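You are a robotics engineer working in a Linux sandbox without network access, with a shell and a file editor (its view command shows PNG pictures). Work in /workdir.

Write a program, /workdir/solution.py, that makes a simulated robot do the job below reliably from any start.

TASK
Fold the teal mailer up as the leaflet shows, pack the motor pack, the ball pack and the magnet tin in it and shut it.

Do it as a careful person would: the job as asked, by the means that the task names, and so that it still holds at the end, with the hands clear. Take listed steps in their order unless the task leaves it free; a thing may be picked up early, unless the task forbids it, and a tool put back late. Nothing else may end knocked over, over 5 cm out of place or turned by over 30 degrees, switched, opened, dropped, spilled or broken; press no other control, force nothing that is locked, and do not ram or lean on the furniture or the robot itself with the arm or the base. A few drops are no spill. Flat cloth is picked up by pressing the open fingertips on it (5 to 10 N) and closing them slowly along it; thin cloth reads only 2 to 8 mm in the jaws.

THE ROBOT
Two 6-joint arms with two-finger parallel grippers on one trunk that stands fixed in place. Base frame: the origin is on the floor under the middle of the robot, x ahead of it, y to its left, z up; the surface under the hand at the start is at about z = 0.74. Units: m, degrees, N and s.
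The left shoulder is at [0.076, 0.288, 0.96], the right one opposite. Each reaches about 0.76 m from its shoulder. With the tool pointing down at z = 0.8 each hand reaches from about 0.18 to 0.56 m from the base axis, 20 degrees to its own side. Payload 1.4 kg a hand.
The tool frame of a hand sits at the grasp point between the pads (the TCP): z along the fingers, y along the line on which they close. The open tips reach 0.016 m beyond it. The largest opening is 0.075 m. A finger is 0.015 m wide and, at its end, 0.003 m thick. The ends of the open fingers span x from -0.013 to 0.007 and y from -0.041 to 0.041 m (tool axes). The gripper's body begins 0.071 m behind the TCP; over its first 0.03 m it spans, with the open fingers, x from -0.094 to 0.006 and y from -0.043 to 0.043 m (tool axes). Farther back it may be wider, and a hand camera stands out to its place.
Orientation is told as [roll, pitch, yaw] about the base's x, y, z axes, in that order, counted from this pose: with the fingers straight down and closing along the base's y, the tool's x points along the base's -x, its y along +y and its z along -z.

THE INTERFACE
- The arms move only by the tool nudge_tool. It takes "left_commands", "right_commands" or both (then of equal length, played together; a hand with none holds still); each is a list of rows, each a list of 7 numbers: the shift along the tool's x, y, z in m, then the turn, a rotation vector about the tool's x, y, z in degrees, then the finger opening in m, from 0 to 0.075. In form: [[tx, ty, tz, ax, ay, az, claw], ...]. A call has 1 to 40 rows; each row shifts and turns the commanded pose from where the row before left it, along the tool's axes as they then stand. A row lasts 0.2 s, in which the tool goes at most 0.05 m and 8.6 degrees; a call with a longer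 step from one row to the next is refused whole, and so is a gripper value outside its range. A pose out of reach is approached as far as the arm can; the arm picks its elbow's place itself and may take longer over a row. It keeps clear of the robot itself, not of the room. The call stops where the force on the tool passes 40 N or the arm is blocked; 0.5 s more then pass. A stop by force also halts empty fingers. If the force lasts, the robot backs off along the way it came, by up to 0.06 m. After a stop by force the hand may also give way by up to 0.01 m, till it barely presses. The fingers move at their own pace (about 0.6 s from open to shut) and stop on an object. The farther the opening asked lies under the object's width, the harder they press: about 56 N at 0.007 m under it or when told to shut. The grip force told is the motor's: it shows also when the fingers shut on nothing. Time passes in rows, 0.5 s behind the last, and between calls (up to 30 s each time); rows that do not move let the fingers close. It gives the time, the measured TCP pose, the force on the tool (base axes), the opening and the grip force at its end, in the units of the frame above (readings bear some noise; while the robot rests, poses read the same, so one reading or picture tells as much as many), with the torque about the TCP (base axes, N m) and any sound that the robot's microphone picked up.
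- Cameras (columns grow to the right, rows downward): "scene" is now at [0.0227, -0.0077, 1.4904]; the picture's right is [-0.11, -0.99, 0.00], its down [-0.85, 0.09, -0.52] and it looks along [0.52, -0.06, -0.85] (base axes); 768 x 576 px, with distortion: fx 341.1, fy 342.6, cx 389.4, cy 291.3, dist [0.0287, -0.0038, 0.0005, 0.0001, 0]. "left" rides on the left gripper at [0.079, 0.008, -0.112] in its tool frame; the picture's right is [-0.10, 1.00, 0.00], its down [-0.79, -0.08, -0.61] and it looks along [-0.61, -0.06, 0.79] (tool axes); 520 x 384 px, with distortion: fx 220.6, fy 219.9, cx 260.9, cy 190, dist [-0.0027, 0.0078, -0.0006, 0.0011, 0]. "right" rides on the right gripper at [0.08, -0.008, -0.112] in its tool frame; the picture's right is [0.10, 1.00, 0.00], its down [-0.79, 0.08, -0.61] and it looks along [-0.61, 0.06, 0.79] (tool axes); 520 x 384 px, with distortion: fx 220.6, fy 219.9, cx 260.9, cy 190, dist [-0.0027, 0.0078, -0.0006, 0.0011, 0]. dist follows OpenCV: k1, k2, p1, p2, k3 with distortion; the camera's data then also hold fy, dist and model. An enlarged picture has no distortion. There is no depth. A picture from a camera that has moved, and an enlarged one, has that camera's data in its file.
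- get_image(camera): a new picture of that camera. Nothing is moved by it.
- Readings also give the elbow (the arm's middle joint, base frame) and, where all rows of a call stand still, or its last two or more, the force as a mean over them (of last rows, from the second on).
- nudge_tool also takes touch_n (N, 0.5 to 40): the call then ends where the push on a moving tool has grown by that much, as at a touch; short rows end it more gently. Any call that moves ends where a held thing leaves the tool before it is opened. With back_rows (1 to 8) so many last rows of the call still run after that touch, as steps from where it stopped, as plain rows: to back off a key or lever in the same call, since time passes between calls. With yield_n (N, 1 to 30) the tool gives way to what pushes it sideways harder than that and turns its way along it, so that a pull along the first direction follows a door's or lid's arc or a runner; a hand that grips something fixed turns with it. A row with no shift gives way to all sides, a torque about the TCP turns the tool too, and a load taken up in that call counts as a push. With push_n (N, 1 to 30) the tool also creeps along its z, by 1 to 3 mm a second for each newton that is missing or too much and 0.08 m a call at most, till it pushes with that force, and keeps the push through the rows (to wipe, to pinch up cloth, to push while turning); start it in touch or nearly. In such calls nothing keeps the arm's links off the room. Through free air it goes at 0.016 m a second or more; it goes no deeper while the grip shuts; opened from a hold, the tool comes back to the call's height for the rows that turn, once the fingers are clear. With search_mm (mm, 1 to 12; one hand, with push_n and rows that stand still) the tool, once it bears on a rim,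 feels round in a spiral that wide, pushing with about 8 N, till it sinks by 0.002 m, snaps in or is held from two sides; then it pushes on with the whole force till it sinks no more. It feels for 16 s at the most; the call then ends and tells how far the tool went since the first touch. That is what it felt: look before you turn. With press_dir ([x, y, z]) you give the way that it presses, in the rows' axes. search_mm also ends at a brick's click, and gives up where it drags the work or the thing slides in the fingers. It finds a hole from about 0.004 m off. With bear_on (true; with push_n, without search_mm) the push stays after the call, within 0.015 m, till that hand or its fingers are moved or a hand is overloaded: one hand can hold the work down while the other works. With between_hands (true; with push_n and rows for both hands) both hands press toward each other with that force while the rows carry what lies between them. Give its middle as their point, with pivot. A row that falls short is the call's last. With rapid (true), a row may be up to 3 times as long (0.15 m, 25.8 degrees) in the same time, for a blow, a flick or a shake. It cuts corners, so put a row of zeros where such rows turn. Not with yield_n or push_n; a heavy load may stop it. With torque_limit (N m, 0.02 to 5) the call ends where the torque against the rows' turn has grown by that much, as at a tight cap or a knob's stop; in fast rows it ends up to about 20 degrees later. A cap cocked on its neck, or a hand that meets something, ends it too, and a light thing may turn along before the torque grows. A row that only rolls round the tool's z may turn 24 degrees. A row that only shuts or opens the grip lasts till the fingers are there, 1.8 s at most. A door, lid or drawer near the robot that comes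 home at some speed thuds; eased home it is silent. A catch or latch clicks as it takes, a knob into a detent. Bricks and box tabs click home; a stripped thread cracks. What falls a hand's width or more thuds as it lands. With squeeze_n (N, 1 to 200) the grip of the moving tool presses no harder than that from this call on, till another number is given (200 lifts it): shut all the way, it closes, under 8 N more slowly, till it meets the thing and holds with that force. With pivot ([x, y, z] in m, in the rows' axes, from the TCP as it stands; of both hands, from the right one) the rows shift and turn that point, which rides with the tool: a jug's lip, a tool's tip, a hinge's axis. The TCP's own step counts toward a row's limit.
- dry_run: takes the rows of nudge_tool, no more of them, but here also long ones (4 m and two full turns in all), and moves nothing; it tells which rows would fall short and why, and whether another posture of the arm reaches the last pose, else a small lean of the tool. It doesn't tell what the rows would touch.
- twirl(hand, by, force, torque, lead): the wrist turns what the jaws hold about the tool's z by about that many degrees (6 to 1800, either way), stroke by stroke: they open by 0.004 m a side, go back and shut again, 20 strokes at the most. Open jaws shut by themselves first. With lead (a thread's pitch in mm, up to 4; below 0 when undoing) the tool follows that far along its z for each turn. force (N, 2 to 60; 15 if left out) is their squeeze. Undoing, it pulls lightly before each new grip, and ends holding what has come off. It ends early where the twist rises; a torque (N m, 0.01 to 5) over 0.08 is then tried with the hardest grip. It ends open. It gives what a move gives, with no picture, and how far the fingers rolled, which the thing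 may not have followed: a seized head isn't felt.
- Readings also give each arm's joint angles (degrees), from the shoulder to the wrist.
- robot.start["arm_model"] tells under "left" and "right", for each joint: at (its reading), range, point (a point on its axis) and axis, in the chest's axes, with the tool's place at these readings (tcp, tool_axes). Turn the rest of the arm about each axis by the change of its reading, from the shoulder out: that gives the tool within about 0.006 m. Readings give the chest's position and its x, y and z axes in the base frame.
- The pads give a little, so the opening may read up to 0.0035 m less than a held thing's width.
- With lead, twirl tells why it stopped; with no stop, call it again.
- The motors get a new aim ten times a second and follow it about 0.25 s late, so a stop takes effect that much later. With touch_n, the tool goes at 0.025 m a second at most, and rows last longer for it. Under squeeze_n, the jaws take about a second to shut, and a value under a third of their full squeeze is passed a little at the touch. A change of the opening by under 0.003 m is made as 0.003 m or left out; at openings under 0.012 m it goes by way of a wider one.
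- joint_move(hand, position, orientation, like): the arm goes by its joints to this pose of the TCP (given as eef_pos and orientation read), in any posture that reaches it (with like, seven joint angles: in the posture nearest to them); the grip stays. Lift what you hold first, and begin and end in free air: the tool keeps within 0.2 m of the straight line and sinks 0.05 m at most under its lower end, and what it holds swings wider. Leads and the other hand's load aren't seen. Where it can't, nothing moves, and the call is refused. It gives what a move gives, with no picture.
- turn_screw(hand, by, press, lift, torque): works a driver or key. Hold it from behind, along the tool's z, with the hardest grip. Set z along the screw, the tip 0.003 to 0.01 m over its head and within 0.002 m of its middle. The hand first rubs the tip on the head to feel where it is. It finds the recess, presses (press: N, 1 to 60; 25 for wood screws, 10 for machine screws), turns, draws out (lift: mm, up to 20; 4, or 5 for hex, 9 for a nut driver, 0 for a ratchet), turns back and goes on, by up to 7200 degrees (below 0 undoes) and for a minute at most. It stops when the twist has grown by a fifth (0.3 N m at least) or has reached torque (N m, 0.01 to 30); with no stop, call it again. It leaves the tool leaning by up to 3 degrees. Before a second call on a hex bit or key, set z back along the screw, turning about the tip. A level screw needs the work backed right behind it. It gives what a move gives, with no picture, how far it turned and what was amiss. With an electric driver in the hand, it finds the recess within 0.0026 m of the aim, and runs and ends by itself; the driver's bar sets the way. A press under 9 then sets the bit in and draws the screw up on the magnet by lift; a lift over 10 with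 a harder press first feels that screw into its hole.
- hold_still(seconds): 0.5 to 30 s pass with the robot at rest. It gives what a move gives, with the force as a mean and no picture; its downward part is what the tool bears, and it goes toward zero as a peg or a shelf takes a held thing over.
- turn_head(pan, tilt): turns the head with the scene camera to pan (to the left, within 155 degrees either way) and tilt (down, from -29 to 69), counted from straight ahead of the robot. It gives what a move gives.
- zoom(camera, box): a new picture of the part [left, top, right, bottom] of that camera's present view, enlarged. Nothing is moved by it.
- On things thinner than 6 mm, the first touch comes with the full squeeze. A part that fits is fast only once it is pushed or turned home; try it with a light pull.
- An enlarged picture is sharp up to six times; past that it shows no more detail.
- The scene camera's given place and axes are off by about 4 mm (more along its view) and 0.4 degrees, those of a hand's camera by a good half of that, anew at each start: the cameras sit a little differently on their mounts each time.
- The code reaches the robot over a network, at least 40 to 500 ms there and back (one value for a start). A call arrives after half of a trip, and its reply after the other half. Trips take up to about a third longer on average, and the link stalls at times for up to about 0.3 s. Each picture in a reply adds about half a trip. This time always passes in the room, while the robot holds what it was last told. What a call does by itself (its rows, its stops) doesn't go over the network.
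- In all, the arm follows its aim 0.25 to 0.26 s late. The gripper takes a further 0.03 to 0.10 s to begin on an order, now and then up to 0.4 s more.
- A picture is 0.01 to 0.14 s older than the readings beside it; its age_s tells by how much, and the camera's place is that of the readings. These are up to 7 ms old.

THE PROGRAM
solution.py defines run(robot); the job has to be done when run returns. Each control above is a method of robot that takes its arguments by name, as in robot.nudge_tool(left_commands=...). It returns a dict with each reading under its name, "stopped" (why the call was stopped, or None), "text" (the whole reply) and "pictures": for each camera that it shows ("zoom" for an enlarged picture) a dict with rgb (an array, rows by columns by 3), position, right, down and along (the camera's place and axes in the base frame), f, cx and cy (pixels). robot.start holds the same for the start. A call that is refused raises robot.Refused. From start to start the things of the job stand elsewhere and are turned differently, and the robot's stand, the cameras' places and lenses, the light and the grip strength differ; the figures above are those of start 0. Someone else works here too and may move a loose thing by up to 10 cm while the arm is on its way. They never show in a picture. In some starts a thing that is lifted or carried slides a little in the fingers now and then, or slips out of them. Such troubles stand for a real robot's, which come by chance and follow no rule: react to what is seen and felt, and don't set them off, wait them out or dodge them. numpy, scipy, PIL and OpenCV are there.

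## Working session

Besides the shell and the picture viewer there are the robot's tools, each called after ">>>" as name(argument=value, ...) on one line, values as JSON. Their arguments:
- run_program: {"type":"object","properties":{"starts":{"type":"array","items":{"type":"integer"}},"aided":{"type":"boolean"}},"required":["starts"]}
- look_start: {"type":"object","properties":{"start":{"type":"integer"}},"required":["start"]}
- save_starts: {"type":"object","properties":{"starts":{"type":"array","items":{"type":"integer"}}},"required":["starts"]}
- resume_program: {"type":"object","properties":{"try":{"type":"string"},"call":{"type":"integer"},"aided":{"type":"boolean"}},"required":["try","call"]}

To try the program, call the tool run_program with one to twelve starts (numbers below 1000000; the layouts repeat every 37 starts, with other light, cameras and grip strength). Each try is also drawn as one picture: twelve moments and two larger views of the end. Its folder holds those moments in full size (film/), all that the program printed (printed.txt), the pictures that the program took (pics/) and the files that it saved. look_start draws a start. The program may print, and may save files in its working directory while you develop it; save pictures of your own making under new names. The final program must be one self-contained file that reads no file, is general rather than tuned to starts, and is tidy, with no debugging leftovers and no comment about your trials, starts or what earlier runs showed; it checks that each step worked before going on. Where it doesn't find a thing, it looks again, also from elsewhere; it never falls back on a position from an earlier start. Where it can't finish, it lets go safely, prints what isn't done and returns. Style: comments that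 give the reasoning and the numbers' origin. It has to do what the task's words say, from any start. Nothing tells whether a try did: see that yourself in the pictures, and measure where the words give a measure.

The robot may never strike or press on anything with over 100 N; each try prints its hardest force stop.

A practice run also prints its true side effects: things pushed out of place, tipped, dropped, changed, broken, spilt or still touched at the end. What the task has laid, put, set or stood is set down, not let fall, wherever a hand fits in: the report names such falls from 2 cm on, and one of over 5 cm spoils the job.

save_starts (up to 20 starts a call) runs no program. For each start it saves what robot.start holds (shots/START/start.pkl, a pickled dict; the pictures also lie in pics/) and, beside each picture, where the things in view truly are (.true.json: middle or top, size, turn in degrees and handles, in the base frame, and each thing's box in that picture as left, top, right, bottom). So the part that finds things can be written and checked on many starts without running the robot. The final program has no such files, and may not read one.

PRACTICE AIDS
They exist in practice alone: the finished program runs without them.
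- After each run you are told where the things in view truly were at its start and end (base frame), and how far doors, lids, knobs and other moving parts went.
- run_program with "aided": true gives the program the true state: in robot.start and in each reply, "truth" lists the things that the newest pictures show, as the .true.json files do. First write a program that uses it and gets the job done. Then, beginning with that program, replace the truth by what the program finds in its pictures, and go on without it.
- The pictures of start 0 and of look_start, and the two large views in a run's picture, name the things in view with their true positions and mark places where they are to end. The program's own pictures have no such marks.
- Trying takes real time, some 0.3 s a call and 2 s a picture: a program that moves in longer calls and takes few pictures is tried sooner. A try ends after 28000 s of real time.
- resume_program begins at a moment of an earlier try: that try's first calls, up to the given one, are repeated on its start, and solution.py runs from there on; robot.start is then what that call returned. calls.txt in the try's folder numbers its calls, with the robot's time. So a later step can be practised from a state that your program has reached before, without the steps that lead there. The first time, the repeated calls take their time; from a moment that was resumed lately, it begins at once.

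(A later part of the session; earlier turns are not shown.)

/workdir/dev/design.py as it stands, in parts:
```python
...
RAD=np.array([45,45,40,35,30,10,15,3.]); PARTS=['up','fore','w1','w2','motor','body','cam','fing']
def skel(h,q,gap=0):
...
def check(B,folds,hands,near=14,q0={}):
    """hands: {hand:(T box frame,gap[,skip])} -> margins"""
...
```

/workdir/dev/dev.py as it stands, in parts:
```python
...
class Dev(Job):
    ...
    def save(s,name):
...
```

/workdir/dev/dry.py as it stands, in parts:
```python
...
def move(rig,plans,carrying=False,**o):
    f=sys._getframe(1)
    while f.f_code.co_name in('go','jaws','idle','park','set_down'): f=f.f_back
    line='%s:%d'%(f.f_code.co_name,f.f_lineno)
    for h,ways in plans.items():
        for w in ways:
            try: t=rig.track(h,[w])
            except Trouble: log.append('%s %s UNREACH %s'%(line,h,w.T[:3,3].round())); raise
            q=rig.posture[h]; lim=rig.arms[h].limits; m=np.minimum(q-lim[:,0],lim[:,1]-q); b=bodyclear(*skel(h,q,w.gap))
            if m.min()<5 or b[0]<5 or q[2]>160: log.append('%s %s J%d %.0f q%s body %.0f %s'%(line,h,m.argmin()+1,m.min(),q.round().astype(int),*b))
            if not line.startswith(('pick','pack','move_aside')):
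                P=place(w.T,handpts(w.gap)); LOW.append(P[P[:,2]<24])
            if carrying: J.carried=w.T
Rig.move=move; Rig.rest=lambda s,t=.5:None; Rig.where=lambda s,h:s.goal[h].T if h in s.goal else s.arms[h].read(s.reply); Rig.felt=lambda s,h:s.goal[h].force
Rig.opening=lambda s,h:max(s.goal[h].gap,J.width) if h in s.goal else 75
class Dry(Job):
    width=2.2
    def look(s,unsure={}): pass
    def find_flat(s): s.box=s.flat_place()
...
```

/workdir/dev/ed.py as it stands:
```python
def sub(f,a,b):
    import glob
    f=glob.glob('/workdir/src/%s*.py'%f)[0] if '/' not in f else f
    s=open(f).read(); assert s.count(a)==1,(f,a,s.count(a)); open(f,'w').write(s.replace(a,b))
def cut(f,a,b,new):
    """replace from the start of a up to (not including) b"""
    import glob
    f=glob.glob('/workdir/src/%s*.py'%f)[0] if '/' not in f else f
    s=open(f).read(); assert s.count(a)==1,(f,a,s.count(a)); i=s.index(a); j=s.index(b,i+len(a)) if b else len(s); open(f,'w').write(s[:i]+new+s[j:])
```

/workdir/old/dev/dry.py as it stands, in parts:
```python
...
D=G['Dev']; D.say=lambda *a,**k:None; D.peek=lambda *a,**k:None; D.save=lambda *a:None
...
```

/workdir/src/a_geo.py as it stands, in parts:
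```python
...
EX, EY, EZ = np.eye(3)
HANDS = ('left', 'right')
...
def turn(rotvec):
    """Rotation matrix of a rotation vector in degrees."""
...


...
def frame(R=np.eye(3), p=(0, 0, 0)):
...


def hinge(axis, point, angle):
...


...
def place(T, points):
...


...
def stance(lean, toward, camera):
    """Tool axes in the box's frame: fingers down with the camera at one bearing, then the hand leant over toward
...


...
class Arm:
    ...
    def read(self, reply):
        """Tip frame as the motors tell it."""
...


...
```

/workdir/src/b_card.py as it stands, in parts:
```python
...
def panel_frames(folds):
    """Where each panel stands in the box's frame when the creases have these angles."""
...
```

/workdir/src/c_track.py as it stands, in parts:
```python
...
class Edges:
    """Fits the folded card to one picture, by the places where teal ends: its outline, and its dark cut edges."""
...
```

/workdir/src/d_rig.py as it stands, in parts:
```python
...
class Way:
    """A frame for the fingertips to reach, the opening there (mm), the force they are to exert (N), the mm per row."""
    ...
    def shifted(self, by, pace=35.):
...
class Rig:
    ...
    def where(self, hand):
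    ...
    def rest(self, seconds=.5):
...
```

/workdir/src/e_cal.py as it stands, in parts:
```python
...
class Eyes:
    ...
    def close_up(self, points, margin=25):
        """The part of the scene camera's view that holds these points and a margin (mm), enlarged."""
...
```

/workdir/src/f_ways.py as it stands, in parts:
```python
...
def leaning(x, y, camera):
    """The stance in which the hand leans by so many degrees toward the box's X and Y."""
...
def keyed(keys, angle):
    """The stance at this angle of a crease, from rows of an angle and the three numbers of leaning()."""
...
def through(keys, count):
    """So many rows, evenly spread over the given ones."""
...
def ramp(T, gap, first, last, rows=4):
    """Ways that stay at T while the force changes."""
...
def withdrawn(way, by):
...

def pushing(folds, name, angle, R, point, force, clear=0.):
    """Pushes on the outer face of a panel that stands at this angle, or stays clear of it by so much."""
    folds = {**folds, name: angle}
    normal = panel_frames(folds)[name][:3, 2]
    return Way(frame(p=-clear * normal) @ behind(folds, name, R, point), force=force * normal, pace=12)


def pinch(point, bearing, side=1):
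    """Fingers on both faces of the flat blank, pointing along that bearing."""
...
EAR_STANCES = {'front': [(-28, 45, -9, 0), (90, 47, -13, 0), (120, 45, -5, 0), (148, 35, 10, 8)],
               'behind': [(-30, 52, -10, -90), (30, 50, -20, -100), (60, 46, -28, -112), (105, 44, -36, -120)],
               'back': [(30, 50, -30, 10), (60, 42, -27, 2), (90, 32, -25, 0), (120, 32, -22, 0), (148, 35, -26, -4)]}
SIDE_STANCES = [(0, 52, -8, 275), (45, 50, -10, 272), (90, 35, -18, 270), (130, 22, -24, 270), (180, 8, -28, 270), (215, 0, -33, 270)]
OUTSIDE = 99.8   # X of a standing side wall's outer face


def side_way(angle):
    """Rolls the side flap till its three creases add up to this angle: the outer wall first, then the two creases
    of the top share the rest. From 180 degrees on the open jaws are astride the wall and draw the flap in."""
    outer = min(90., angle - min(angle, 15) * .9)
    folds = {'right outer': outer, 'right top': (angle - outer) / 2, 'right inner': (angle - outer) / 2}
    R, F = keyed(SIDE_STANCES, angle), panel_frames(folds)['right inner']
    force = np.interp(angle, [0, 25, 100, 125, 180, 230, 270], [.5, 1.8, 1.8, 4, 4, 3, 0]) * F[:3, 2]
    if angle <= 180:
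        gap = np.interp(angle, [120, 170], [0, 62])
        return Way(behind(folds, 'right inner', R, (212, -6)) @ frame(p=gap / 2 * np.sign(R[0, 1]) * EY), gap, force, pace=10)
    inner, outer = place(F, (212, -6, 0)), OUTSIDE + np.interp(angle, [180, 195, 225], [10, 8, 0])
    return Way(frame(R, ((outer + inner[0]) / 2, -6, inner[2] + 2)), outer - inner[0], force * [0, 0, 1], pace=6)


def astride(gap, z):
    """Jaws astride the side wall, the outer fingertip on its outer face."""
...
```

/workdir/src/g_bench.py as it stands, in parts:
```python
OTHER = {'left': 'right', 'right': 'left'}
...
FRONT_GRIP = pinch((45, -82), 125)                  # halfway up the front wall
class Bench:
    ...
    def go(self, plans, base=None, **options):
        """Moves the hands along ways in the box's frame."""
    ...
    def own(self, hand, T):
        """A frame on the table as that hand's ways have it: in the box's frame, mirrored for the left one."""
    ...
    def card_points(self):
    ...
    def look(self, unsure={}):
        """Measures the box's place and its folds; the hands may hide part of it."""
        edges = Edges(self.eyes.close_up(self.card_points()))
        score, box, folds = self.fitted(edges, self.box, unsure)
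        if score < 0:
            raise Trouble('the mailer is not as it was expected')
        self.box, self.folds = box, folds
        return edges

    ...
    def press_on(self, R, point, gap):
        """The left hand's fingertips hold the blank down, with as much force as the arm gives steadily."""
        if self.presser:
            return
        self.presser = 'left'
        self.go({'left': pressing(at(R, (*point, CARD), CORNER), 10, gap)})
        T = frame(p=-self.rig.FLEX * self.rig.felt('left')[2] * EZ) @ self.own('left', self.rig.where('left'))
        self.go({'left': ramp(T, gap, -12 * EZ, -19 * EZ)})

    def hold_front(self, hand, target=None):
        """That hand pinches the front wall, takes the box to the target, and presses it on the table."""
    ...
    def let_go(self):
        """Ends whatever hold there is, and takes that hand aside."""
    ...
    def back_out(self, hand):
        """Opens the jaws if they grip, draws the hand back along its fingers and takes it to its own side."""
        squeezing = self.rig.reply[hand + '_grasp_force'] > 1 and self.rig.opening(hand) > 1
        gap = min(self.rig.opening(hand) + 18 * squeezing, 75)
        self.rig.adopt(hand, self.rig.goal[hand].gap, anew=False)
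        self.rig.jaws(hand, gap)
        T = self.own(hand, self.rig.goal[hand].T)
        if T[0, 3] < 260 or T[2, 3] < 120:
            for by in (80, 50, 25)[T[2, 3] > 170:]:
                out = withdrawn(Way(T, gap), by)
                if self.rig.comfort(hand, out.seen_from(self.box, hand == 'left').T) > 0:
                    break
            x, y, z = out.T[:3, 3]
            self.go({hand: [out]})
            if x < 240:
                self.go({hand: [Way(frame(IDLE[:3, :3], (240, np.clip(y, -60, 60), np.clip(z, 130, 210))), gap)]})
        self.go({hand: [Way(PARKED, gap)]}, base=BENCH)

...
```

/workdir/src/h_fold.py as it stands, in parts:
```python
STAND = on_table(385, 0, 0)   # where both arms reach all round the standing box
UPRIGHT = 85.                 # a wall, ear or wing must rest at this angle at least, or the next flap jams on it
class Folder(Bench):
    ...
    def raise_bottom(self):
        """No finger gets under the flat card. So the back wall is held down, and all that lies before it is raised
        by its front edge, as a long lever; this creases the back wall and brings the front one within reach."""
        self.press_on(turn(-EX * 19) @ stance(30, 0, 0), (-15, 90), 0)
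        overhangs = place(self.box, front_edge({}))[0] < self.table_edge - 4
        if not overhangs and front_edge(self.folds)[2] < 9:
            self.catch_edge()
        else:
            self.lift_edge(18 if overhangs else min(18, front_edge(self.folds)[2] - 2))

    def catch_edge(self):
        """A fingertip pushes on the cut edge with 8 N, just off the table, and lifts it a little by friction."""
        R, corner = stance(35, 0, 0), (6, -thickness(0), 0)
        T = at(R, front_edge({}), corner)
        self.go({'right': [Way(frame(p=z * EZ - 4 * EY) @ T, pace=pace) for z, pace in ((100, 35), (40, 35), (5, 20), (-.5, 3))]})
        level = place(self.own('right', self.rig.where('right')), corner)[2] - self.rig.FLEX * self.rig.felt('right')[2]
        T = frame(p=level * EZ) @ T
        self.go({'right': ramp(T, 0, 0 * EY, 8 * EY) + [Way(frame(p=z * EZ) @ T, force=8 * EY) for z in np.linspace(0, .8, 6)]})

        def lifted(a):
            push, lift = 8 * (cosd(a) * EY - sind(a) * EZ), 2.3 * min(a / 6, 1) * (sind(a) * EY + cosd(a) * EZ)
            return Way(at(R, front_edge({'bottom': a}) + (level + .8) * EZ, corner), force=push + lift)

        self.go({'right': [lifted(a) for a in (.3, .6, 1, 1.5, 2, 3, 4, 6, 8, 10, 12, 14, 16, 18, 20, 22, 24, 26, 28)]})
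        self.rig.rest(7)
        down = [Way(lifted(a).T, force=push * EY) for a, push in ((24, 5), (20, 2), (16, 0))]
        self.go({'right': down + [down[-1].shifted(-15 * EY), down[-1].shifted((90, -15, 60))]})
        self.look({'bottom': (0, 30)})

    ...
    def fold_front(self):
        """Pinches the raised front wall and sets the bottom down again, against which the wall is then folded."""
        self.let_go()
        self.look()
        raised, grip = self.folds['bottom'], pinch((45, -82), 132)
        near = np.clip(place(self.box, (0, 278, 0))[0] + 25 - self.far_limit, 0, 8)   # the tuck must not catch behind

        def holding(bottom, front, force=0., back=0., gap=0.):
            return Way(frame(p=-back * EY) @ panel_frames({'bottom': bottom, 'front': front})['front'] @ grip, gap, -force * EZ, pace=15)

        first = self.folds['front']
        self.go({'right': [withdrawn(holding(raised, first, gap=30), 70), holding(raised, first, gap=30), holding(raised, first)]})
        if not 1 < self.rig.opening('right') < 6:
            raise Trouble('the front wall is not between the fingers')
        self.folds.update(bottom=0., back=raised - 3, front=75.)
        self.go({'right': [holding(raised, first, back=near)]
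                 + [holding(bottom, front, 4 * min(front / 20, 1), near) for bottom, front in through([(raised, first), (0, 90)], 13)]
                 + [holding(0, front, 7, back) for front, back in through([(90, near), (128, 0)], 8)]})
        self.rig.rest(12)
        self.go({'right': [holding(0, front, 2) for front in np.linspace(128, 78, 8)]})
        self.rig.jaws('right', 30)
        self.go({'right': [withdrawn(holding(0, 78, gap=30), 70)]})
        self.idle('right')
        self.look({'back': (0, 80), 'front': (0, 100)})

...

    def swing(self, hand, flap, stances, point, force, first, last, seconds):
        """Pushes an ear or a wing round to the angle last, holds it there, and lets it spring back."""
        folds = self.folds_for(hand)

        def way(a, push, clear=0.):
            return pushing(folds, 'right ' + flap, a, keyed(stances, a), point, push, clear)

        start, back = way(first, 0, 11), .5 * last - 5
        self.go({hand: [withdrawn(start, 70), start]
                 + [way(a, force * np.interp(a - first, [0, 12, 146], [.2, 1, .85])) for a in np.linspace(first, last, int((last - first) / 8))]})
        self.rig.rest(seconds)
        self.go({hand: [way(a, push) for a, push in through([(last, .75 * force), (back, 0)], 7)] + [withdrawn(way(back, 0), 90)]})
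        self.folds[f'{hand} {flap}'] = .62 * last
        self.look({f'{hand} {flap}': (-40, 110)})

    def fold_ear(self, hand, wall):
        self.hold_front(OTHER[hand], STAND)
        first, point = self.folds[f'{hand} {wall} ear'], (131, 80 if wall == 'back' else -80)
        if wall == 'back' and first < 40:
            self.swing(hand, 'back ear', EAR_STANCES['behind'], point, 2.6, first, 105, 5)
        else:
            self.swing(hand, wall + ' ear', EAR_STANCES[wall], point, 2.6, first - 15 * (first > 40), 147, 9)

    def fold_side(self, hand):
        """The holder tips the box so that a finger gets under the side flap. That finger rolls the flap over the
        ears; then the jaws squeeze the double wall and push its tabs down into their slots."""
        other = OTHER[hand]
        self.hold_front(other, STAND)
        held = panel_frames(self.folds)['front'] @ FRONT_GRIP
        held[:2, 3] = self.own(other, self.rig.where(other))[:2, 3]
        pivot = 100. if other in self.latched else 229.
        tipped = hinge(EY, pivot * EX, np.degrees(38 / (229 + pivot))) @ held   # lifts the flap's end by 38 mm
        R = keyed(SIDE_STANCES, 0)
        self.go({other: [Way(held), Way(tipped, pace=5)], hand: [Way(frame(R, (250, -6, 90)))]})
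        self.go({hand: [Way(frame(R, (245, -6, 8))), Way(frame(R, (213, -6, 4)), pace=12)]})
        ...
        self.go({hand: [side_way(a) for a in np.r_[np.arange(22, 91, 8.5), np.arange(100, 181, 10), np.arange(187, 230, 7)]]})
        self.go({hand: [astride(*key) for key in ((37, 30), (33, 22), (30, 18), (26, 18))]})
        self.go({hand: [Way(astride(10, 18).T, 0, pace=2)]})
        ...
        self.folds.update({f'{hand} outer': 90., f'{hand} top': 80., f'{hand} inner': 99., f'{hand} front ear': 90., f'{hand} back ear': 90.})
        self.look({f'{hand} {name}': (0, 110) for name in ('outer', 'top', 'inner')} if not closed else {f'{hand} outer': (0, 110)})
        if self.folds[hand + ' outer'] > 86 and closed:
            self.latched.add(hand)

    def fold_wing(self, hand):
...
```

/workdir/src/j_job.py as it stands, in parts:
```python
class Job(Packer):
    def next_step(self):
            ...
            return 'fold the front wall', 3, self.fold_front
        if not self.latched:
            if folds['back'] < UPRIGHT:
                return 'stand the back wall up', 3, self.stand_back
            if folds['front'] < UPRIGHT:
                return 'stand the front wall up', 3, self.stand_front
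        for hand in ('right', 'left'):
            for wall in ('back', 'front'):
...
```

```bash
cd /workdir; python3 - <<'E'
exec(open('/workdir/dev/ed.py').read())
sub('g_',"(80, 50, 25)[T[2, 3] > 170:]","(80, 50, 25) if T[2, 3] < 170 else (30, 0)")
sub('g_',"""        self.presser = 'left'
""","""        self.let_go()
        self.presser = 'left'
""")
sub('g_','''        edges = Edges(self.eyes.close_up(self.card_points()))
''','''        if self.folds['back'] > 60 and not self.latched:   # any push may have set the free back wall back
            unsure = {'back': (60, 105), **unsure}
        edges = Edges(self.eyes.close_up(self.card_points()))
''')
sub('h_',"self.press_on(turn(-EX * 19) @ stance(30, 0, 0), (-15, 90), 0)","self.press_on(leaning(39, 19, -4), (-5, 90), 0)")
sub('h_',"""        self.go({'right': ramp(T, 0, 0 * EY, 8 * EY) + [Way(frame(p=z * EZ) @ T, force=8 * EY) for z in np.linspace(0, .8, 6)]})
""","""        self.go({'right': ramp(T, 0, 0 * EY, 8 * EY, 6)})
        for _ in range(2):   # the lower the tip takes the 3 mm edge, the longer it holds
            high = place(self.own('right', self.rig.where('right')), corner)[2] - level
            if high > .2:
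                self.rig.move({'right': [self.rig.goal['right'].shifted(-(high + .3) * EZ)]})
        level = place(self.own('right', self.rig.goal['right'].T), corner)[2]
""")
sub('h_',"(level + .8) * EZ","level * EZ")
sub('h_',"for a in (.3, .6, 1,","for a in (.15, .3, .45, .6, .8, 1,")
sub('f_','''def pushing(folds, name, angle, R, point, force, clear=0.):
    """Pushes on the outer face of a panel that stands at this angle, or stays clear of it by so much."""''','''def pushing(folds, name, angle, R, point, force, clear=0., drag=0.):
    """Pushes on the outer face of a panel that stands at this angle, or stays clear of it by so much. Drag is the
    share of the push that friction is to add downward."""''')
sub('f_',"force=force * normal, pace=12)","force=force * (normal - drag * EZ), pace=12)")
sub('h_',"def swing(self, hand, flap, stances, point, force, first, last, seconds):","def swing(self, hand, flap, stances, point, force, first, last, seconds, drag=0.):")
sub('h_',"point, push, clear)","point, push, clear, drag * (a > 100))")
cut('h_',"        first, point = self.folds[f'{hand} {wall} ear']","    def fold_side",'''        first = self.folds[f'{hand} {wall} ear']
        if wall == 'front':
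            self.swing(hand, 'front ear', EAR_STANCES['front'], (131, -80), 2.5, first - 15 * (first > 40), 146, 9)
        elif first < 40:
            self.swing(hand, 'back ear', EAR_STANCES['behind'], (131, 80), 2.6, first, 105, 5)
        else:   # nothing holds the back wall, and it would set back under the push: that is kept low and turned downward
            self.swing(hand, 'back ear', EAR_STANCES['back'], (131, 68), 2.5, first - 15, 145, 9, .4)

''')
cut('f_',"def side_way(angle):","    R, F = keyed",'''SIDE_CREASES = ('outer', 'top', 'inner')


def rolled(angle):
    """A side flap's creases when they add up to this angle: the outer wall goes first, the other two share the rest."""
    outer = min(90., angle - min(angle, 15) * .9)
    return outer, (angle - outer) / 2, (angle - outer) / 2


def side_way(creases):
    """Rolls the side flap on from these angles. Past 180 degrees in all, the open jaws are astride the wall and
    draw the flap in."""
    angle, folds = sum(creases), {'right ' + name: a for name, a in zip(SIDE_CREASES, creases)}
''')
sub('f_',"OUTSIDE = 99.8   # X of a standing side wall's outer face\n\n\n","OUTSIDE = 99.8   # X of a standing side wall's outer face\n")
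cut('h_',"    def fold_side(self, hand):","        self.go({hand: [astride(*key)",'''    def get_under(self, hand):
        """The holder tips the box so that a finger gets under the flat side flap."""
        other = OTHER[hand]
        held = panel_frames(self.folds)['front'] @ FRONT_GRIP
        held[:2, 3] = self.own(other, self.rig.where(other))[:2, 3]
        pivot = 100. if other in self.latched else 229.
        tipped = hinge(EY, pivot * EX, np.degrees(38 / (229 + pivot))) @ held   # lifts the flap's end by 38 mm
        R = keyed(SIDE_STANCES, 0)
        self.go({other: [Way(held), Way(tipped, pace=5)], hand: [Way(frame(R, (250, -6, 90)))]})
        self.go({hand: [Way(frame(R, (245, -6, 8))), Way(frame(R, (213, -6, 4)), pace=12)]})
        self.go({other: [Way(held, pace=5)] + ramp(held, 0, 0 * EZ, -12 * EZ)})

    def fold_side(self, hand):
        """A finger rolls the side flap over the ears; then the jaws squeeze the double wall and push its tabs down
        into their slots."""
        self.hold_front(OTHER[hand], STAND)
        now = [self.folds[f'{hand} {name}'] for name in SIDE_CREASES]
        draw_in = [side_way(rolled(a)) for a in np.arange(187, 230, 7)]
        if sum(now) < 30:
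            self.get_under(hand)
            self.go({hand: [side_way(rolled(a)) for a in np.r_[np.arange(22, 91, 8.5), np.arange(100, 181, 10)]] + draw_in})
        elif sum(now) < 200:   # it has sprung back from an earlier try
            start = side_way(np.array(now) * min(.85, 170 / sum(now)))
            self.go({hand: [withdrawn(start, 60), Way(start.T, start.gap)] + [side_way(c) for c in through([now, rolled(180)], 10) if sum(c) <= 180] + draw_in})
        else:
            self.go({hand: [withdrawn(astride(56, 40), 70), astride(56, 40)]})
''')
sub('h_',"""        self.look({f'{hand} {name}': (0, 110) for name in ('outer', 'top', 'inner')} if not closed else {f'{hand} outer': (0, 110)})
        if self.folds[hand + ' outer'] > 86 and closed:
            self.latched.add(hand)
""","""        self.look({hand + ' outer': (0, 100)})
        if self.folds[hand + ' outer'] > 86 and closed:
            self.latched.add(hand)
            self.folds.update({'back': 90., 'front': 90., f'{hand} outer': 90., f'{hand} top': 80., f'{hand} inner': 99.})
        elif self.folds[hand + ' outer'] < 70:
            self.folds.update({f'{hand} top': 42., f'{hand} inner': 60.})
            self.look({f'{hand} {name}': (0, 100) for name in SIDE_CREASES})
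""")
sub('j_',"""        if not self.latched:
            if folds['back'] < UPRIGHT:
                return 'stand the back wall up', 3, self.stand_back
            if folds['front'] < UPRIGHT:
                return 'stand the front wall up', 3, self.stand_front
""","""        for wall, method in (('back', self.stand_back), ('front', self.stand_front)):
            if folds[wall] < UPRIGHT and max(folds[f'{hand} {wall} ear'] for hand in HANDS) < 20:
                return f'stand the {wall} wall up', 3, method
""")
E
python3 dev/dry.py 0 15; ./mk
```

```text
0 x_c 368 mo[522 320]
15 x_c 333 ma[ 374 -380] mo[374 290]
7 [0, 15] lift_edge:86 right J3 33 q[ 61  -4 142   8  78 -28] body -15 fore
4 [0, 15] fold_front:106 right J3 13 q[ 51  -2 162 -35  87 -53] body -15 fore
1 [15] catch_edge:74 right J3 29 q[ 55   7 146  -3  71 -30] body 2 fore
10 [15] lift_edge:88 right J3 28 q[ 57  12 147 -12  76 -31] body -5 fore
7 [15] fold_front:110 right J3 14 q[ 51  -3 161 -29  84 -49] body -14 fore
low parts beyond the flaps 307.9116144872009 -18.89476414735924 51.229413805843535
```

>>> run_program(starts=[15,0], aided=true)

```text
start 15: the program ran to its end; ended at 729 s after 292 calls; force stops 0; side effects: none; picture: runs/063_start15/film.png
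truly, at the start (base frame, m): teal mailer middle [0.318, -0.01, 0.741], turned -77.0 degrees; motor pack middle [0.284, 0.374, 0.749], turned -171.0 degrees; teal mailer inside top [0.322, -0.009, 0.743], turned -77.0 degrees; ball pack middle [0.372, 0.395, 0.748], turned -21.0 degrees; magnet tin middle [0.344, -0.302, 0.748], turned -139.0 degrees; teal mailer front wall middle [0.235, -0.029, 0.741], turned to 0.0 degrees (shut 90.0, open 0.0); teal mailer right front ear middle [0.264, -0.145, 0.741], turned to -0.0 degrees (shut 90.0, open 0.0); teal mailer right outer wall middle [0.348, -0.136, 0.741], turned to -0.0 degrees (shut 90.0, open 0.0); teal mailer left inner wall middle [0.272, 0.184, 0.741], turned to 0.0 degrees (shut 90.0, open 0.0); teal mailer left wall top middle [0.28, 0.151, 0.741], turned to 0.0 degrees (shut 90.0, open 0.0); teal mailer left front ear middle [0.209, 0.087, 0.741], turned to -0.0 degrees (shut 90.0, open 0.0); teal mailer right wall top middle [0.356, -0.17, 0.741], turned to 0.0 degrees (shut 90.0, open 0.0); teal mailer back wall middle [0.402, 0.01, 0.741], turned to -0.0 degrees (shut 90.0, open 0.0); teal mailer left outer wall middle [0.288, 0.117, 0.741], turned to -0.0 degrees (shut 90.0, open 0.0); teal mailer left back ear middle [0.373, 0.125, 0.741], turned to 0.0 degrees (shut 90.0, open 0.0); teal mailer right back ear middle [0.428, -0.106, 0.741], turned to 0.0 degrees (shut 90.0, open 0.0)
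truly, at the end (base frame, m): teal mailer middle [0.378, -0.002, 0.741], turned -91.0 degrees; ball pack middle [0.379, -0.053, 0.751], turned -1.0 degrees; teal mailer right wall top middle [0.376, -0.097, 0.805], turned to 81.2 degrees (shut 90.0, open 0.0); teal mailer left wall top middle [0.38, 0.093, 0.805], turned to 81.1 degrees (shut 90.0, open 0.0); teal mailer right outer wall middle [0.376, -0.101, 0.773], turned to 89.6 degrees (shut 90.0, open 0.0); teal mailer left outer wall middle [0.38, 0.096, 0.773], turned to 89.6 degrees (shut 90.0, open 0.0); teal mailer right inner wall middle [0.376, -0.094, 0.775], turned to 98.1 degrees (shut 90.0, open 0.0); teal mailer right front ear middle [0.345, -0.097, 0.772], turned to 89.5 degrees (shut 90.0, open 0.0); teal mailer right lid wing middle [0.377, -0.089, 0.779], turned to 90.2 degrees (shut 90.0, open 0.0); teal mailer left inner wall middle [0.38, 0.089, 0.775], turned to 98.2 degrees (shut 90.0, open 0.0); teal mailer left lid wing middle [0.381, 0.085, 0.779], turned to 89.3 degrees (shut 90.0, open 0.0); teal mailer left front ear middle [0.35, 0.094, 0.772], turned to 89.5 degrees (shut 90.0, open 0.0); teal mailer lid middle [0.378, -0.002, 0.802], turned to 91.3 degrees (shut 90.0, open 0.0); teal mailer front wall middle [0.324, -0.001, 0.773], turned to 89.2 degrees (shut 90.0, open 0.0); teal mailer tuck flap middle [0.327, -0.001, 0.772], turned to 88.3 degrees (shut 90.0, open 0.0); teal mailer back wall middle [0.432, -0.003, 0.773], turned to 91.2 degrees (shut 90.0, open 0.0)
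truly, parts that move: teal mailer front wall turns from 90 (shut) to 0 (open) degrees: 0 at the start, 0 to 151.5 on the way, 89.2 at the end; teal mailer right front ear turns from 90 (shut) to 0 (open) degrees: -0 at the start, -40.8 to 150 on the way, 89.5 at the end; teal mailer right outer wall turns from 90 (shut) to 0 (open) degrees: -0 at the start, -0 to 89.9 on the way, 89.6 at the end; teal mailer left inner wall turns from 90 (shut) to 0 (open) degrees: 0 at the start, 0 to 110.2 on the way, 98.2 at the end; teal mailer left wall top turns from 90 (shut) to 0 (open) degrees: 0 at the start, -0.7 to 87.8 on the way, 81.1 at the end; teal mailer left front ear turns from 90 (shut) to 0 (open) degrees: -0 at the start, -40.8 to 150.2 on the way, 89.5 at the end; teal mailer right wall top turns from 90 (shut) to 0 (open) degrees: 0 at the start, 0 to 98 on the way, 81.2 at the end; teal mailer back wall turns from 90 (shut) to 0 (open) degrees: -0 at the start, -0 to 154.8 on the way, 91.2 at the end
DONE

start 0: the program ran to its end; ended at 679 s after 271 calls; force stops 0; side effects: none; picture: runs/063_start0/film.png
truly, at the start (base frame, m): teal mailer middle [0.476, -0.097, 0.741], turned -110.0 degrees; motor pack middle [0.436, 0.158, 0.749], turned -73.0 degrees; teal mailer inside top [0.48, -0.098, 0.743], turned -110.0 degrees; ball pack middle [0.551, 0.199, 0.748], turned -28.0 degrees; magnet tin middle [0.491, -0.429, 0.748], turned 140.0 degrees; teal mailer left front ear middle [0.437, 0.043, 0.741], turned to -0.0 degrees (shut 90.0, open 0.0); teal mailer right front ear middle [0.356, -0.18, 0.741], turned to -0.0 degrees (shut 90.0, open 0.0); teal mailer front wall middle [0.396, -0.068, 0.741], turned to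 0.0 degrees (shut 90.0, open 0.0); teal mailer right outer wall middle [0.432, -0.219, 0.741], turned to -0.0 degrees (shut 90.0, open 0.0); teal mailer right wall top middle [0.42, -0.252, 0.741], turned to 0.0 degrees (shut 90.0, open 0.0); teal mailer left outer wall middle [0.52, 0.025, 0.741], turned to -0.0 degrees (shut 90.0, open 0.0); teal mailer left wall top middle [0.532, 0.058, 0.741], turned to 0.0 degrees (shut 90.0, open 0.0); teal mailer right inner wall middle [0.408, -0.284, 0.741], turned to 0.0 degrees (shut 90.0, open 0.0); teal mailer left inner wall middle [0.543, 0.09, 0.741], turned to 0.0 degrees (shut 90.0, open 0.0); teal mailer right back ear middle [0.515, -0.237, 0.741], turned to 0.0 degrees (shut 90.0, open 0.0); teal mailer left back ear middle [0.595, -0.014, 0.741], turned to 0.0 degrees (shut 90.0, open 0.0)
truly, at the end (base frame, m): teal mailer middle [0.39, -0.002, 0.741], turned -91.0 degrees; ball pack middle [0.391, -0.05, 0.751], turned -1.0 degrees; teal mailer right wall top middle [0.389, -0.098, 0.805], turned to 81.9 degrees (shut 90.0, open 0.0); teal mailer left wall top middle [0.391, 0.093, 0.805], turned to 80.7 degrees (shut 90.0, open 0.0); teal mailer right outer wall middle [0.389, -0.101, 0.773], turned to 89.6 degrees (shut 90.0, open 0.0); teal mailer left outer wall middle [0.391, 0.096, 0.773], turned to 89.6 degrees (shut 90.0, open 0.0); teal mailer right front ear middle [0.359, -0.097, 0.772], turned to 89.5 degrees (shut 90.0, open 0.0); teal mailer right inner wall middle [0.389, -0.094, 0.774], turned to 97.4 degrees (shut 90.0, open 0.0); teal mailer right lid wing middle [0.391, -0.089, 0.779], turned to 91.0 degrees (shut 90.0, open 0.0); teal mailer left front ear middle [0.361, 0.093, 0.772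], turned to 89.5 degrees (shut 90.0, open 0.0); teal mailer left inner wall middle [0.391, 0.089, 0.775], turned to 98.6 degrees (shut 90.0, open 0.0); teal mailer left lid wing middle [0.392, 0.085, 0.779], turned to 89.3 degrees (shut 90.0, open 0.0); teal mailer lid middle [0.391, -0.002, 0.802], turned to 91.3 degrees (shut 90.0, open 0.0); teal mailer front wall middle [0.336, -0.002, 0.773], turned to 89.2 degrees (shut 90.0, open 0.0); teal mailer tuck flap middle [0.339, -0.002, 0.772], turned to 88.3 degrees (shut 90.0, open 0.0); teal mailer back wall middle [0.444, -0.003, 0.773], turned to 91.2 degrees (shut 90.0, open 0.0)
truly, parts that move: teal mailer left front ear turns from 90 (shut) to 0 (open) degrees: -0 at the start, -32 to 149.4 on the way, 89.5 at the end; teal mailer right front ear turns from 90 (shut) to 0 (open) degrees: -0 at the start, -32 to 153.5 on the way, 89.5 at the end; teal mailer front wall turns from 90 (shut) to 0 (open) degrees: 0 at the start, -2.5 to 149.4 on the way, 89.2 at the end; teal mailer right outer wall turns from 90 (shut) to 0 (open) degrees: -0 at the start, -0 to 90 on the way, 89.6 at the end; teal mailer right wall top turns from 90 (shut) to 0 (open) degrees: 0 at the start, 0 to 98.4 on the way, 81.9 at the end; teal mailer left outer wall turns from 90 (shut) to 0 (open) degrees: -0 at the start, -0.1 to 89.9 on the way, 89.6 at the end; teal mailer left wall top turns from 90 (shut) to 0 (open) degrees: 0 at the start, -0.8 to 92.6 on the way, 80.7 at the end; teal mailer right inner wall turns from 90 (shut) to 0 (open) degrees: 0 at the start, 0 to 110.2 on the way, 97.4 at the end
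DONE
```

```bash
cd /workdir; cp -r src old/src_063; for r in 063_start15 063_start0; do echo == $r; W=190 dev/lg $r | grep 'STEP\|~\|!!\|RECOV\|things\|END' | awk '/STEP raise/{f=1} f' | sed 's/true-est \[[^]]*\] //; s/ tilt 0//' | awk '/^STEP/{printf "\n%s", $0; next} {last=$0; if ($0 ~ /!!|RECOV|!\)|END/) printf "\n   %s", $0}' ; done
```

```text
== 063_start15

STEP raise the bottom #66 t=89
STEP raise the bottom #76 t=120
STEP fold the front wall #82 t=148
STEP stand the back wall up #93 t=188
     ~253/445 #104 box [343.8 0.1 -0.2] F 76(70!) B 93 LFE 3 LBE -29 RFE 3 RBE -30
STEP stand the front wall up #104 t=239
STEP fold the right back ear in #110 t=268
STEP fold the right back ear in #121 t=298
STEP fold the right front ear in #125 t=320
STEP fold the left back ear in #129 t=341
STEP fold the left back ear in #142 t=371
STEP fold the left front ear in #146 t=392
STEP fold the left side #150 t=414
      !! 158 heard: click, click
STEP fold the right side #162 t=443
      !! 179 heard: click, click
STEP find the things #183 t=484
STEP pack the motor pack #193 t=493
STEP pack the motor pack #205 t=514
STEP pack the ball pack #218 t=534
STEP pack the magnet tin #231 t=557
STEP fold the right wing in #244 t=579
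STEP fold the left wing in #254 t=612
STEP crease the tuck #268 t=650
STEP shut the lid #276 t=677
STEP None #292 t=728
   END #292 real 682 s== 063_start0

STEP raise the bottom #65 t=87
STEP fold the front wall #73 t=125
STEP stand the back wall up #84 t=163
STEP stand the front wall up #95 t=214
STEP fold the right back ear in #101 t=242
STEP fold the right back ear in #112 t=273
STEP fold the right front ear in #116 t=294
STEP fold the left back ear in #120 t=316
     ~281/335 #133 box [386.1 1.4 -0.1] F 89 B 87 LID 3 LFE -15 LBE 63(59!) RFE 93 RBE 89 RO -3
STEP fold the left back ear in #133 t=345
STEP fold the left front ear in #137 t=366
STEP fold the left side #141 t=388
      !! 149 heard: click, click
STEP fold the right side #153 t=417
      !! 170 heard: click, click
STEP find the things #174 t=458
STEP pack the motor pack #184 t=466
STEP pack the ball pack #197 t=487
STEP pack the magnet tin #210 t=508
STEP fold the right wing in #223 t=531
STEP fold the left wing in #233 t=564
STEP crease the tuck #247 t=601
      !! 251 the right forearm leant on something, up to 10 N
      !! 252 the right forearm leant on something, up to 9 N
STEP shut the lid #255 t=629
STEP None #271 t=679
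   END #271 real 620 s
```

View /workdir/runs/063_start0/film.png

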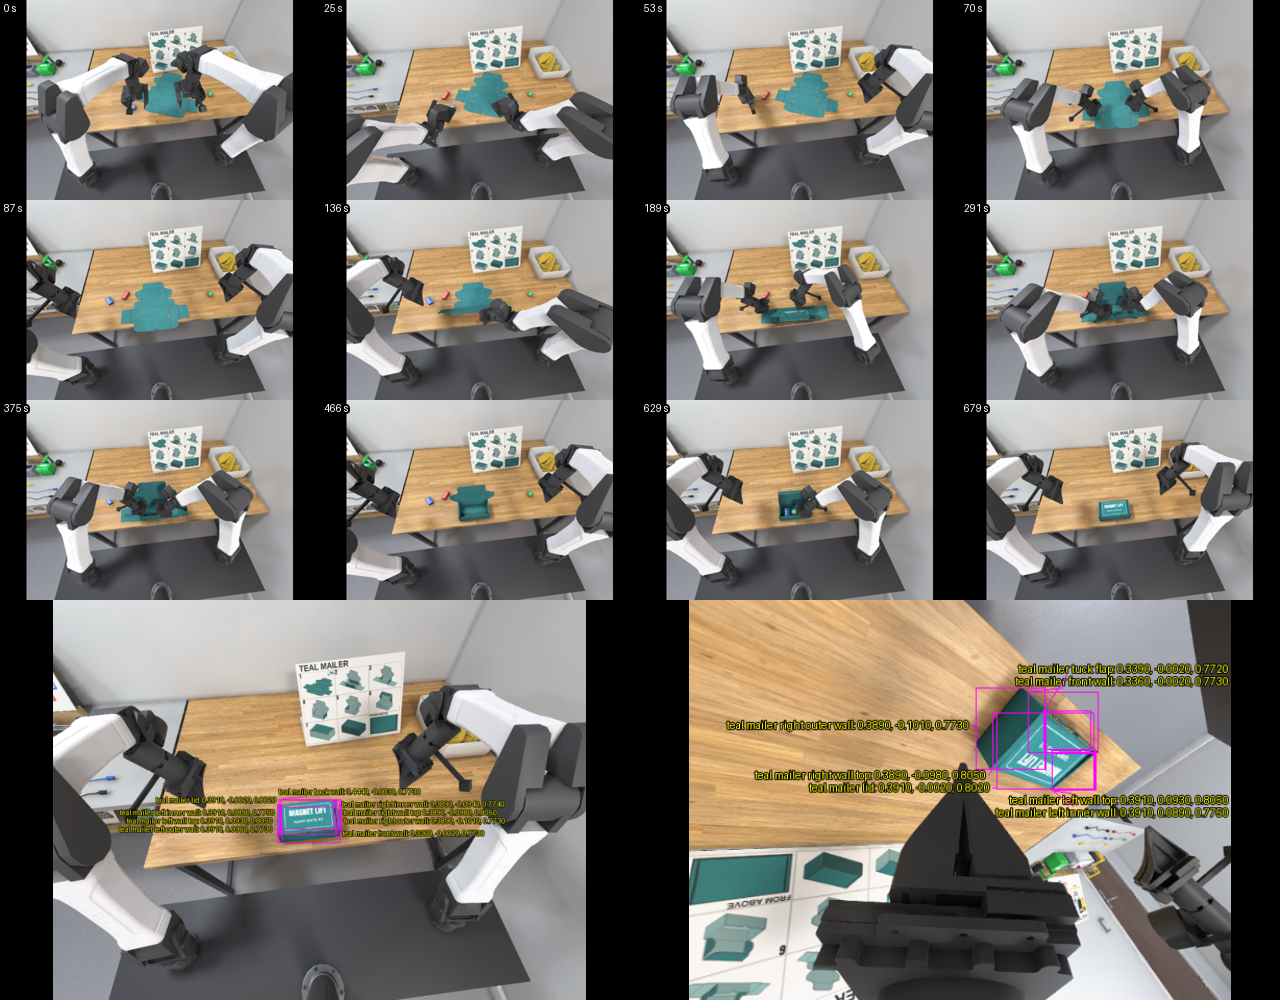

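```bash
cd /workdir; python3 - <<'E'
s=open('dev/dry.py').read()
s=s.replace("            if carrying: J.carried=w.T\n","""            if carrying: J.carried=w.T
            o=OTHER[h]
            if o not in plans:
                (A,a),(C,c)=skel(h,q,w.gap),skel(o,rig.posture[o],rig.goal[o].gap); D=np.linalg.norm(A[:,None]-C,axis=2)-RAD[a][:,None]-RAD[c]; i,j=np.unravel_index(D.argmin(),D.shape)
                k=(line,h); ARM[k]=min(ARM.get(k,(999,)),(round(D.min()),PARTS[a[i]]+'-'+PARTS[c[j]]))
""").replace("log=[];","log=[]; ARM={};")
s+="print('arms',{k:v for k,v in ARM.items() if v[0]<45})\n"
open('dev/dry.py','w').write(s)
E
python3 dev/dry.py 0 15 | tail -1; W=200 dev/lg 063_start0 | awk '/STEP crease/{f=1} f'
```

```text
arms {('lift_edge:88', 'right'): (37, 'fing-body')}
STEP crease the tuck #247 t=601
crease_tuck:1371 #248 | l [40 59 195] e[0.5 -1.1 1.6] f[-1 0 -3] g2.0
crease_tuck:1374 #249 | l [41 53 176] e[1.4 0.6 1.5] f[-3 10 -1] g2.0
   !! 251 the right forearm leant on something, up to 10 N
crease_tuck:1376 #251 | l [40 41 187] e[-0.1 0.2 1.5] f[-2 2 -3] g2.0
   !! 252 the right forearm leant on something, up to 9 N
crease_tuck:1377 #252 | l [40 41 187] e[0. 0.1 1.2] f[-2 2 -2] g30.3
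crease_tuck:1378 #253 | l [85 1 223] e[-0.1 0.1 1.3] f[-2 3 -2] g30.3
crease_tuck:1379 #254 | l [271 -12 191] e[0.9 -1.8 0.5] f[-1 0 -2]
  ~202/229 #255 box [385.4 1. -0.6] true-est [5.6 -4. -0.4] tilt 0 F 89 B 89 TK 50 LW 90 RW 90
STEP shut the lid #255 t=629
let_go:1090 #256 | r [45 -56 29] e[-2.4 1.4 2. ] f[0 0 -2] g2.0
let_go:1091 #257 | r [46 -56 29] e[-2.3 1.5 2. ] f[0 0 -3] g24.1
let_go:1092 #258 | r [82 -58 76] e[0.1 -1.4 -0.2] f[-1 0 -1] g24.1
let_go:1093 #259 | r [270 -11 190] e[0. -0.6 -0.1] f[0 0 0]
  ~279/331 #260 box [385.5 0.8 -0.6] true-est [5.5 -3.8 -0.4] tilt 0 F 89 B 90 TK 46 LW 89 RW 91
shut:1392 #261 | r [9 41 150] e[3.5 -3.6 -1.9] f[-1 3 -5] g56.8
shut:1394 #262 | r [7 20 143] e[2.1 -3.5 -2.9] f[1 0 -3] g42.8
shut:1396 #264 | r [8 -29 86] e[2.5 0.8 -1.4] f[-2 3 -5] g42.8
shut:1397 #265 | r [6 -40 83] e[0.8 -0.1 -1.8] f[1 -2 -1] g46.6
press_lid:1401 #266 | r [7 -46 66] e[2.2 0.6 -2.5] f[1 -1 -5] g55.8
press_lid:1404 #268 | r [6 -48 138] e[0.6 -0.8 -1.8] f[2 -1 2] g55.8
press_lid:1405 #269 | r [269 -12 190] e[-0.6 -1.7 -0.1] f[0 0 0]
  ~287/355 #271 box [384.2 1.1 -0.3] true-est [5.8 -3.1 -0.7] tilt 0 F 88 B 92 LID 88 TK 86 LW 89 RW 91
STEP None #271 t=679
END #271 real 620 s
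```

```bash
cd /workdir; grep -l "leant" runs/*/*.txt | head; grep -h "leant" runs/*/printed.txt | cut -c1-200 | head; sed -n '248,254p' runs/063_start0/calls.txt | cut -c1-220; ls runs/063_start0 runs/063_start0/film | head -60 | tr '\n' ' '; ls runs/063_start0/pics | tail -8
```

```text
runs/057_start19/printed.txt
runs/063_start0/log.txt
   !! 223 the right forearm leant on something, up to 19 N
248 606.3 s nudge_tool
249 612.6 s nudge_tool
250 621.2 s hold_still
251 623.1 s nudge_tool
252 624.2 s nudge_tool
253 625.5 s nudge_tool
254 628.7 s nudge_tool
runs/063_start0: calls.txt film film.png log.txt pics printed.txt s038.state s050.state s058.state s065.state s073.state s084.state s095.state s101.state s112.state s116.state s120.state s133.state s137.state s141.state s153.state s174.state s184.state s197.state s210.state s223.state s233.state s247.state s255.state s271.state solution.py  runs/063_start0/film: 00_0s.png 01_25s.png 02_53s.png 03_70s.png 04_87s.png 05_136s.png 06_189s.png 07_291s.png 08_375s.png 09_466s.png 10_629s.png 11_679s.png 283_zoom.json
283_zoom.png
293_zoom.json
293_zoom.png
298_zoom.json
298_zoom.png
310_zoom.json
310_zoom.png
```

```bash
cd /workdir; python3 - <<'E'
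from PIL import Image
a=Image.open('runs/063_start0/film/10_629s.png'); print(a.size); w,h=a.size
a=a.crop((int(w*.25),int(h*.3),int(w*.85),int(h*.8))).resize((600,375),Image.LANCZOS)
b=Image.open('runs/063_start0/pics/283_zoom.png').resize((500,375))
m=Image.new('RGB',(1100,375)); m.paste(a,(0,0)); m.paste(b,(600,0)); m.save('/tmp/m.png')
E
```

```text
(640, 400)
```

View /tmp/m.png

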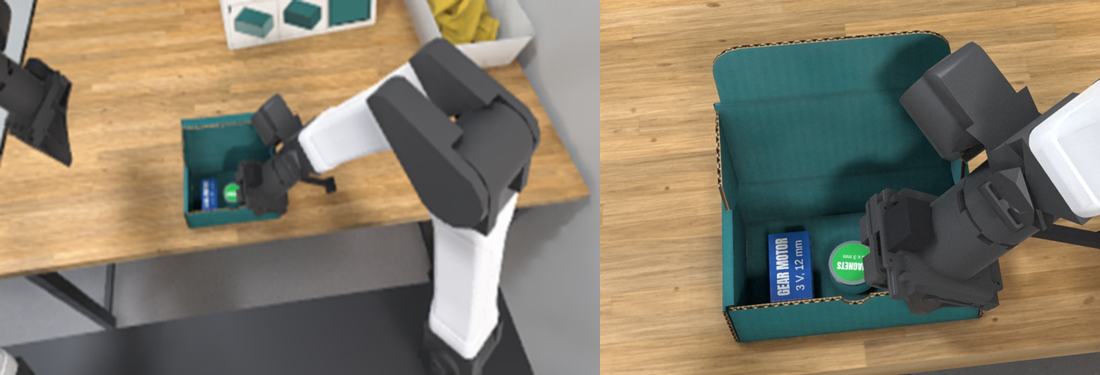

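```bash
cd /workdir; cat > /tmp/a.py <<'E'
exec(open('/workdir/dev/design.py').read())
tray={'front':90,'back':90}
for s in HANDS: tray.update({s+' front ear':90,s+' back ear':90,s+' outer':90,s+' top':81,s+' inner':99})
for X,b in ((45,125),(40,132),(36,137),(32,142)):
    T=panel_frames({'front':90})['front']@pinch((X,-82),b)
    out=[]
    for f in ({},{'right wing':90},{'right wing':90,'tuck':25},{'right wing':90,'tuck':50},{'right wing':90,'tuck':84}):
        o=check(STAND,{**tray,**f},{'right':(T,2,('front',))}); out.append(round(o['r link'][0]))
    o2=check(STAND,{**tray},{'right':(T,24,('front',))})
    o3=check(STAND,{'front':90,'back':90,'right front ear':-20},{'right':(T,24,('front',))})
    print(X,b,out,o['r link'][1],o['r joint'][:2],'card',o2['r card'],o3['r card'],'table',round(o['r table'][0]))
E
python3 /tmp/a.py
```

```text
45 125 [43, 43, 23, 10, 19] w2 (np.float64(46.80151332072944), 'J5 [ 35  25 126   7  62 -50]') card (np.float64(10.118222304618408), 'right inner [  6 -12 -56]') (np.float64(19.121208957400373), 'right front ear [  6  12 -56]') table 39
40 132 [47, 40, 30, 18, 22] w2 (np.float64(40.51191003049076), 'J5 [ 32  25 130  -1  56 -50]') card (np.float64(6.862168290713677), 'right inner [  6 -12 -60]') (np.float64(17.150961529127525), 'right front ear [  6  12 -60]') table 37
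36 137 [52, 39, 36, 26, 27] w2 (np.float64(36.00071828366922), 'J5 [ 31  26 133  -8  51 -49]') card (np.float64(4.447892020052633), 'right inner [  6 -12 -64]') (np.float64(14.875554104324234), 'right front ear [  6  12 -64]') table 36
32 142 [56, 39, 39, 33, 31] w2 (np.float64(31.539475633381922), 'J5 [ 29  27 135 -15  47 -48]') card (np.float64(1.3478993977831921), 'right inner [  6 -12 -68]') (np.float64(12.83252385024115), 'right front ear [  6  12 -68]') table 25
```

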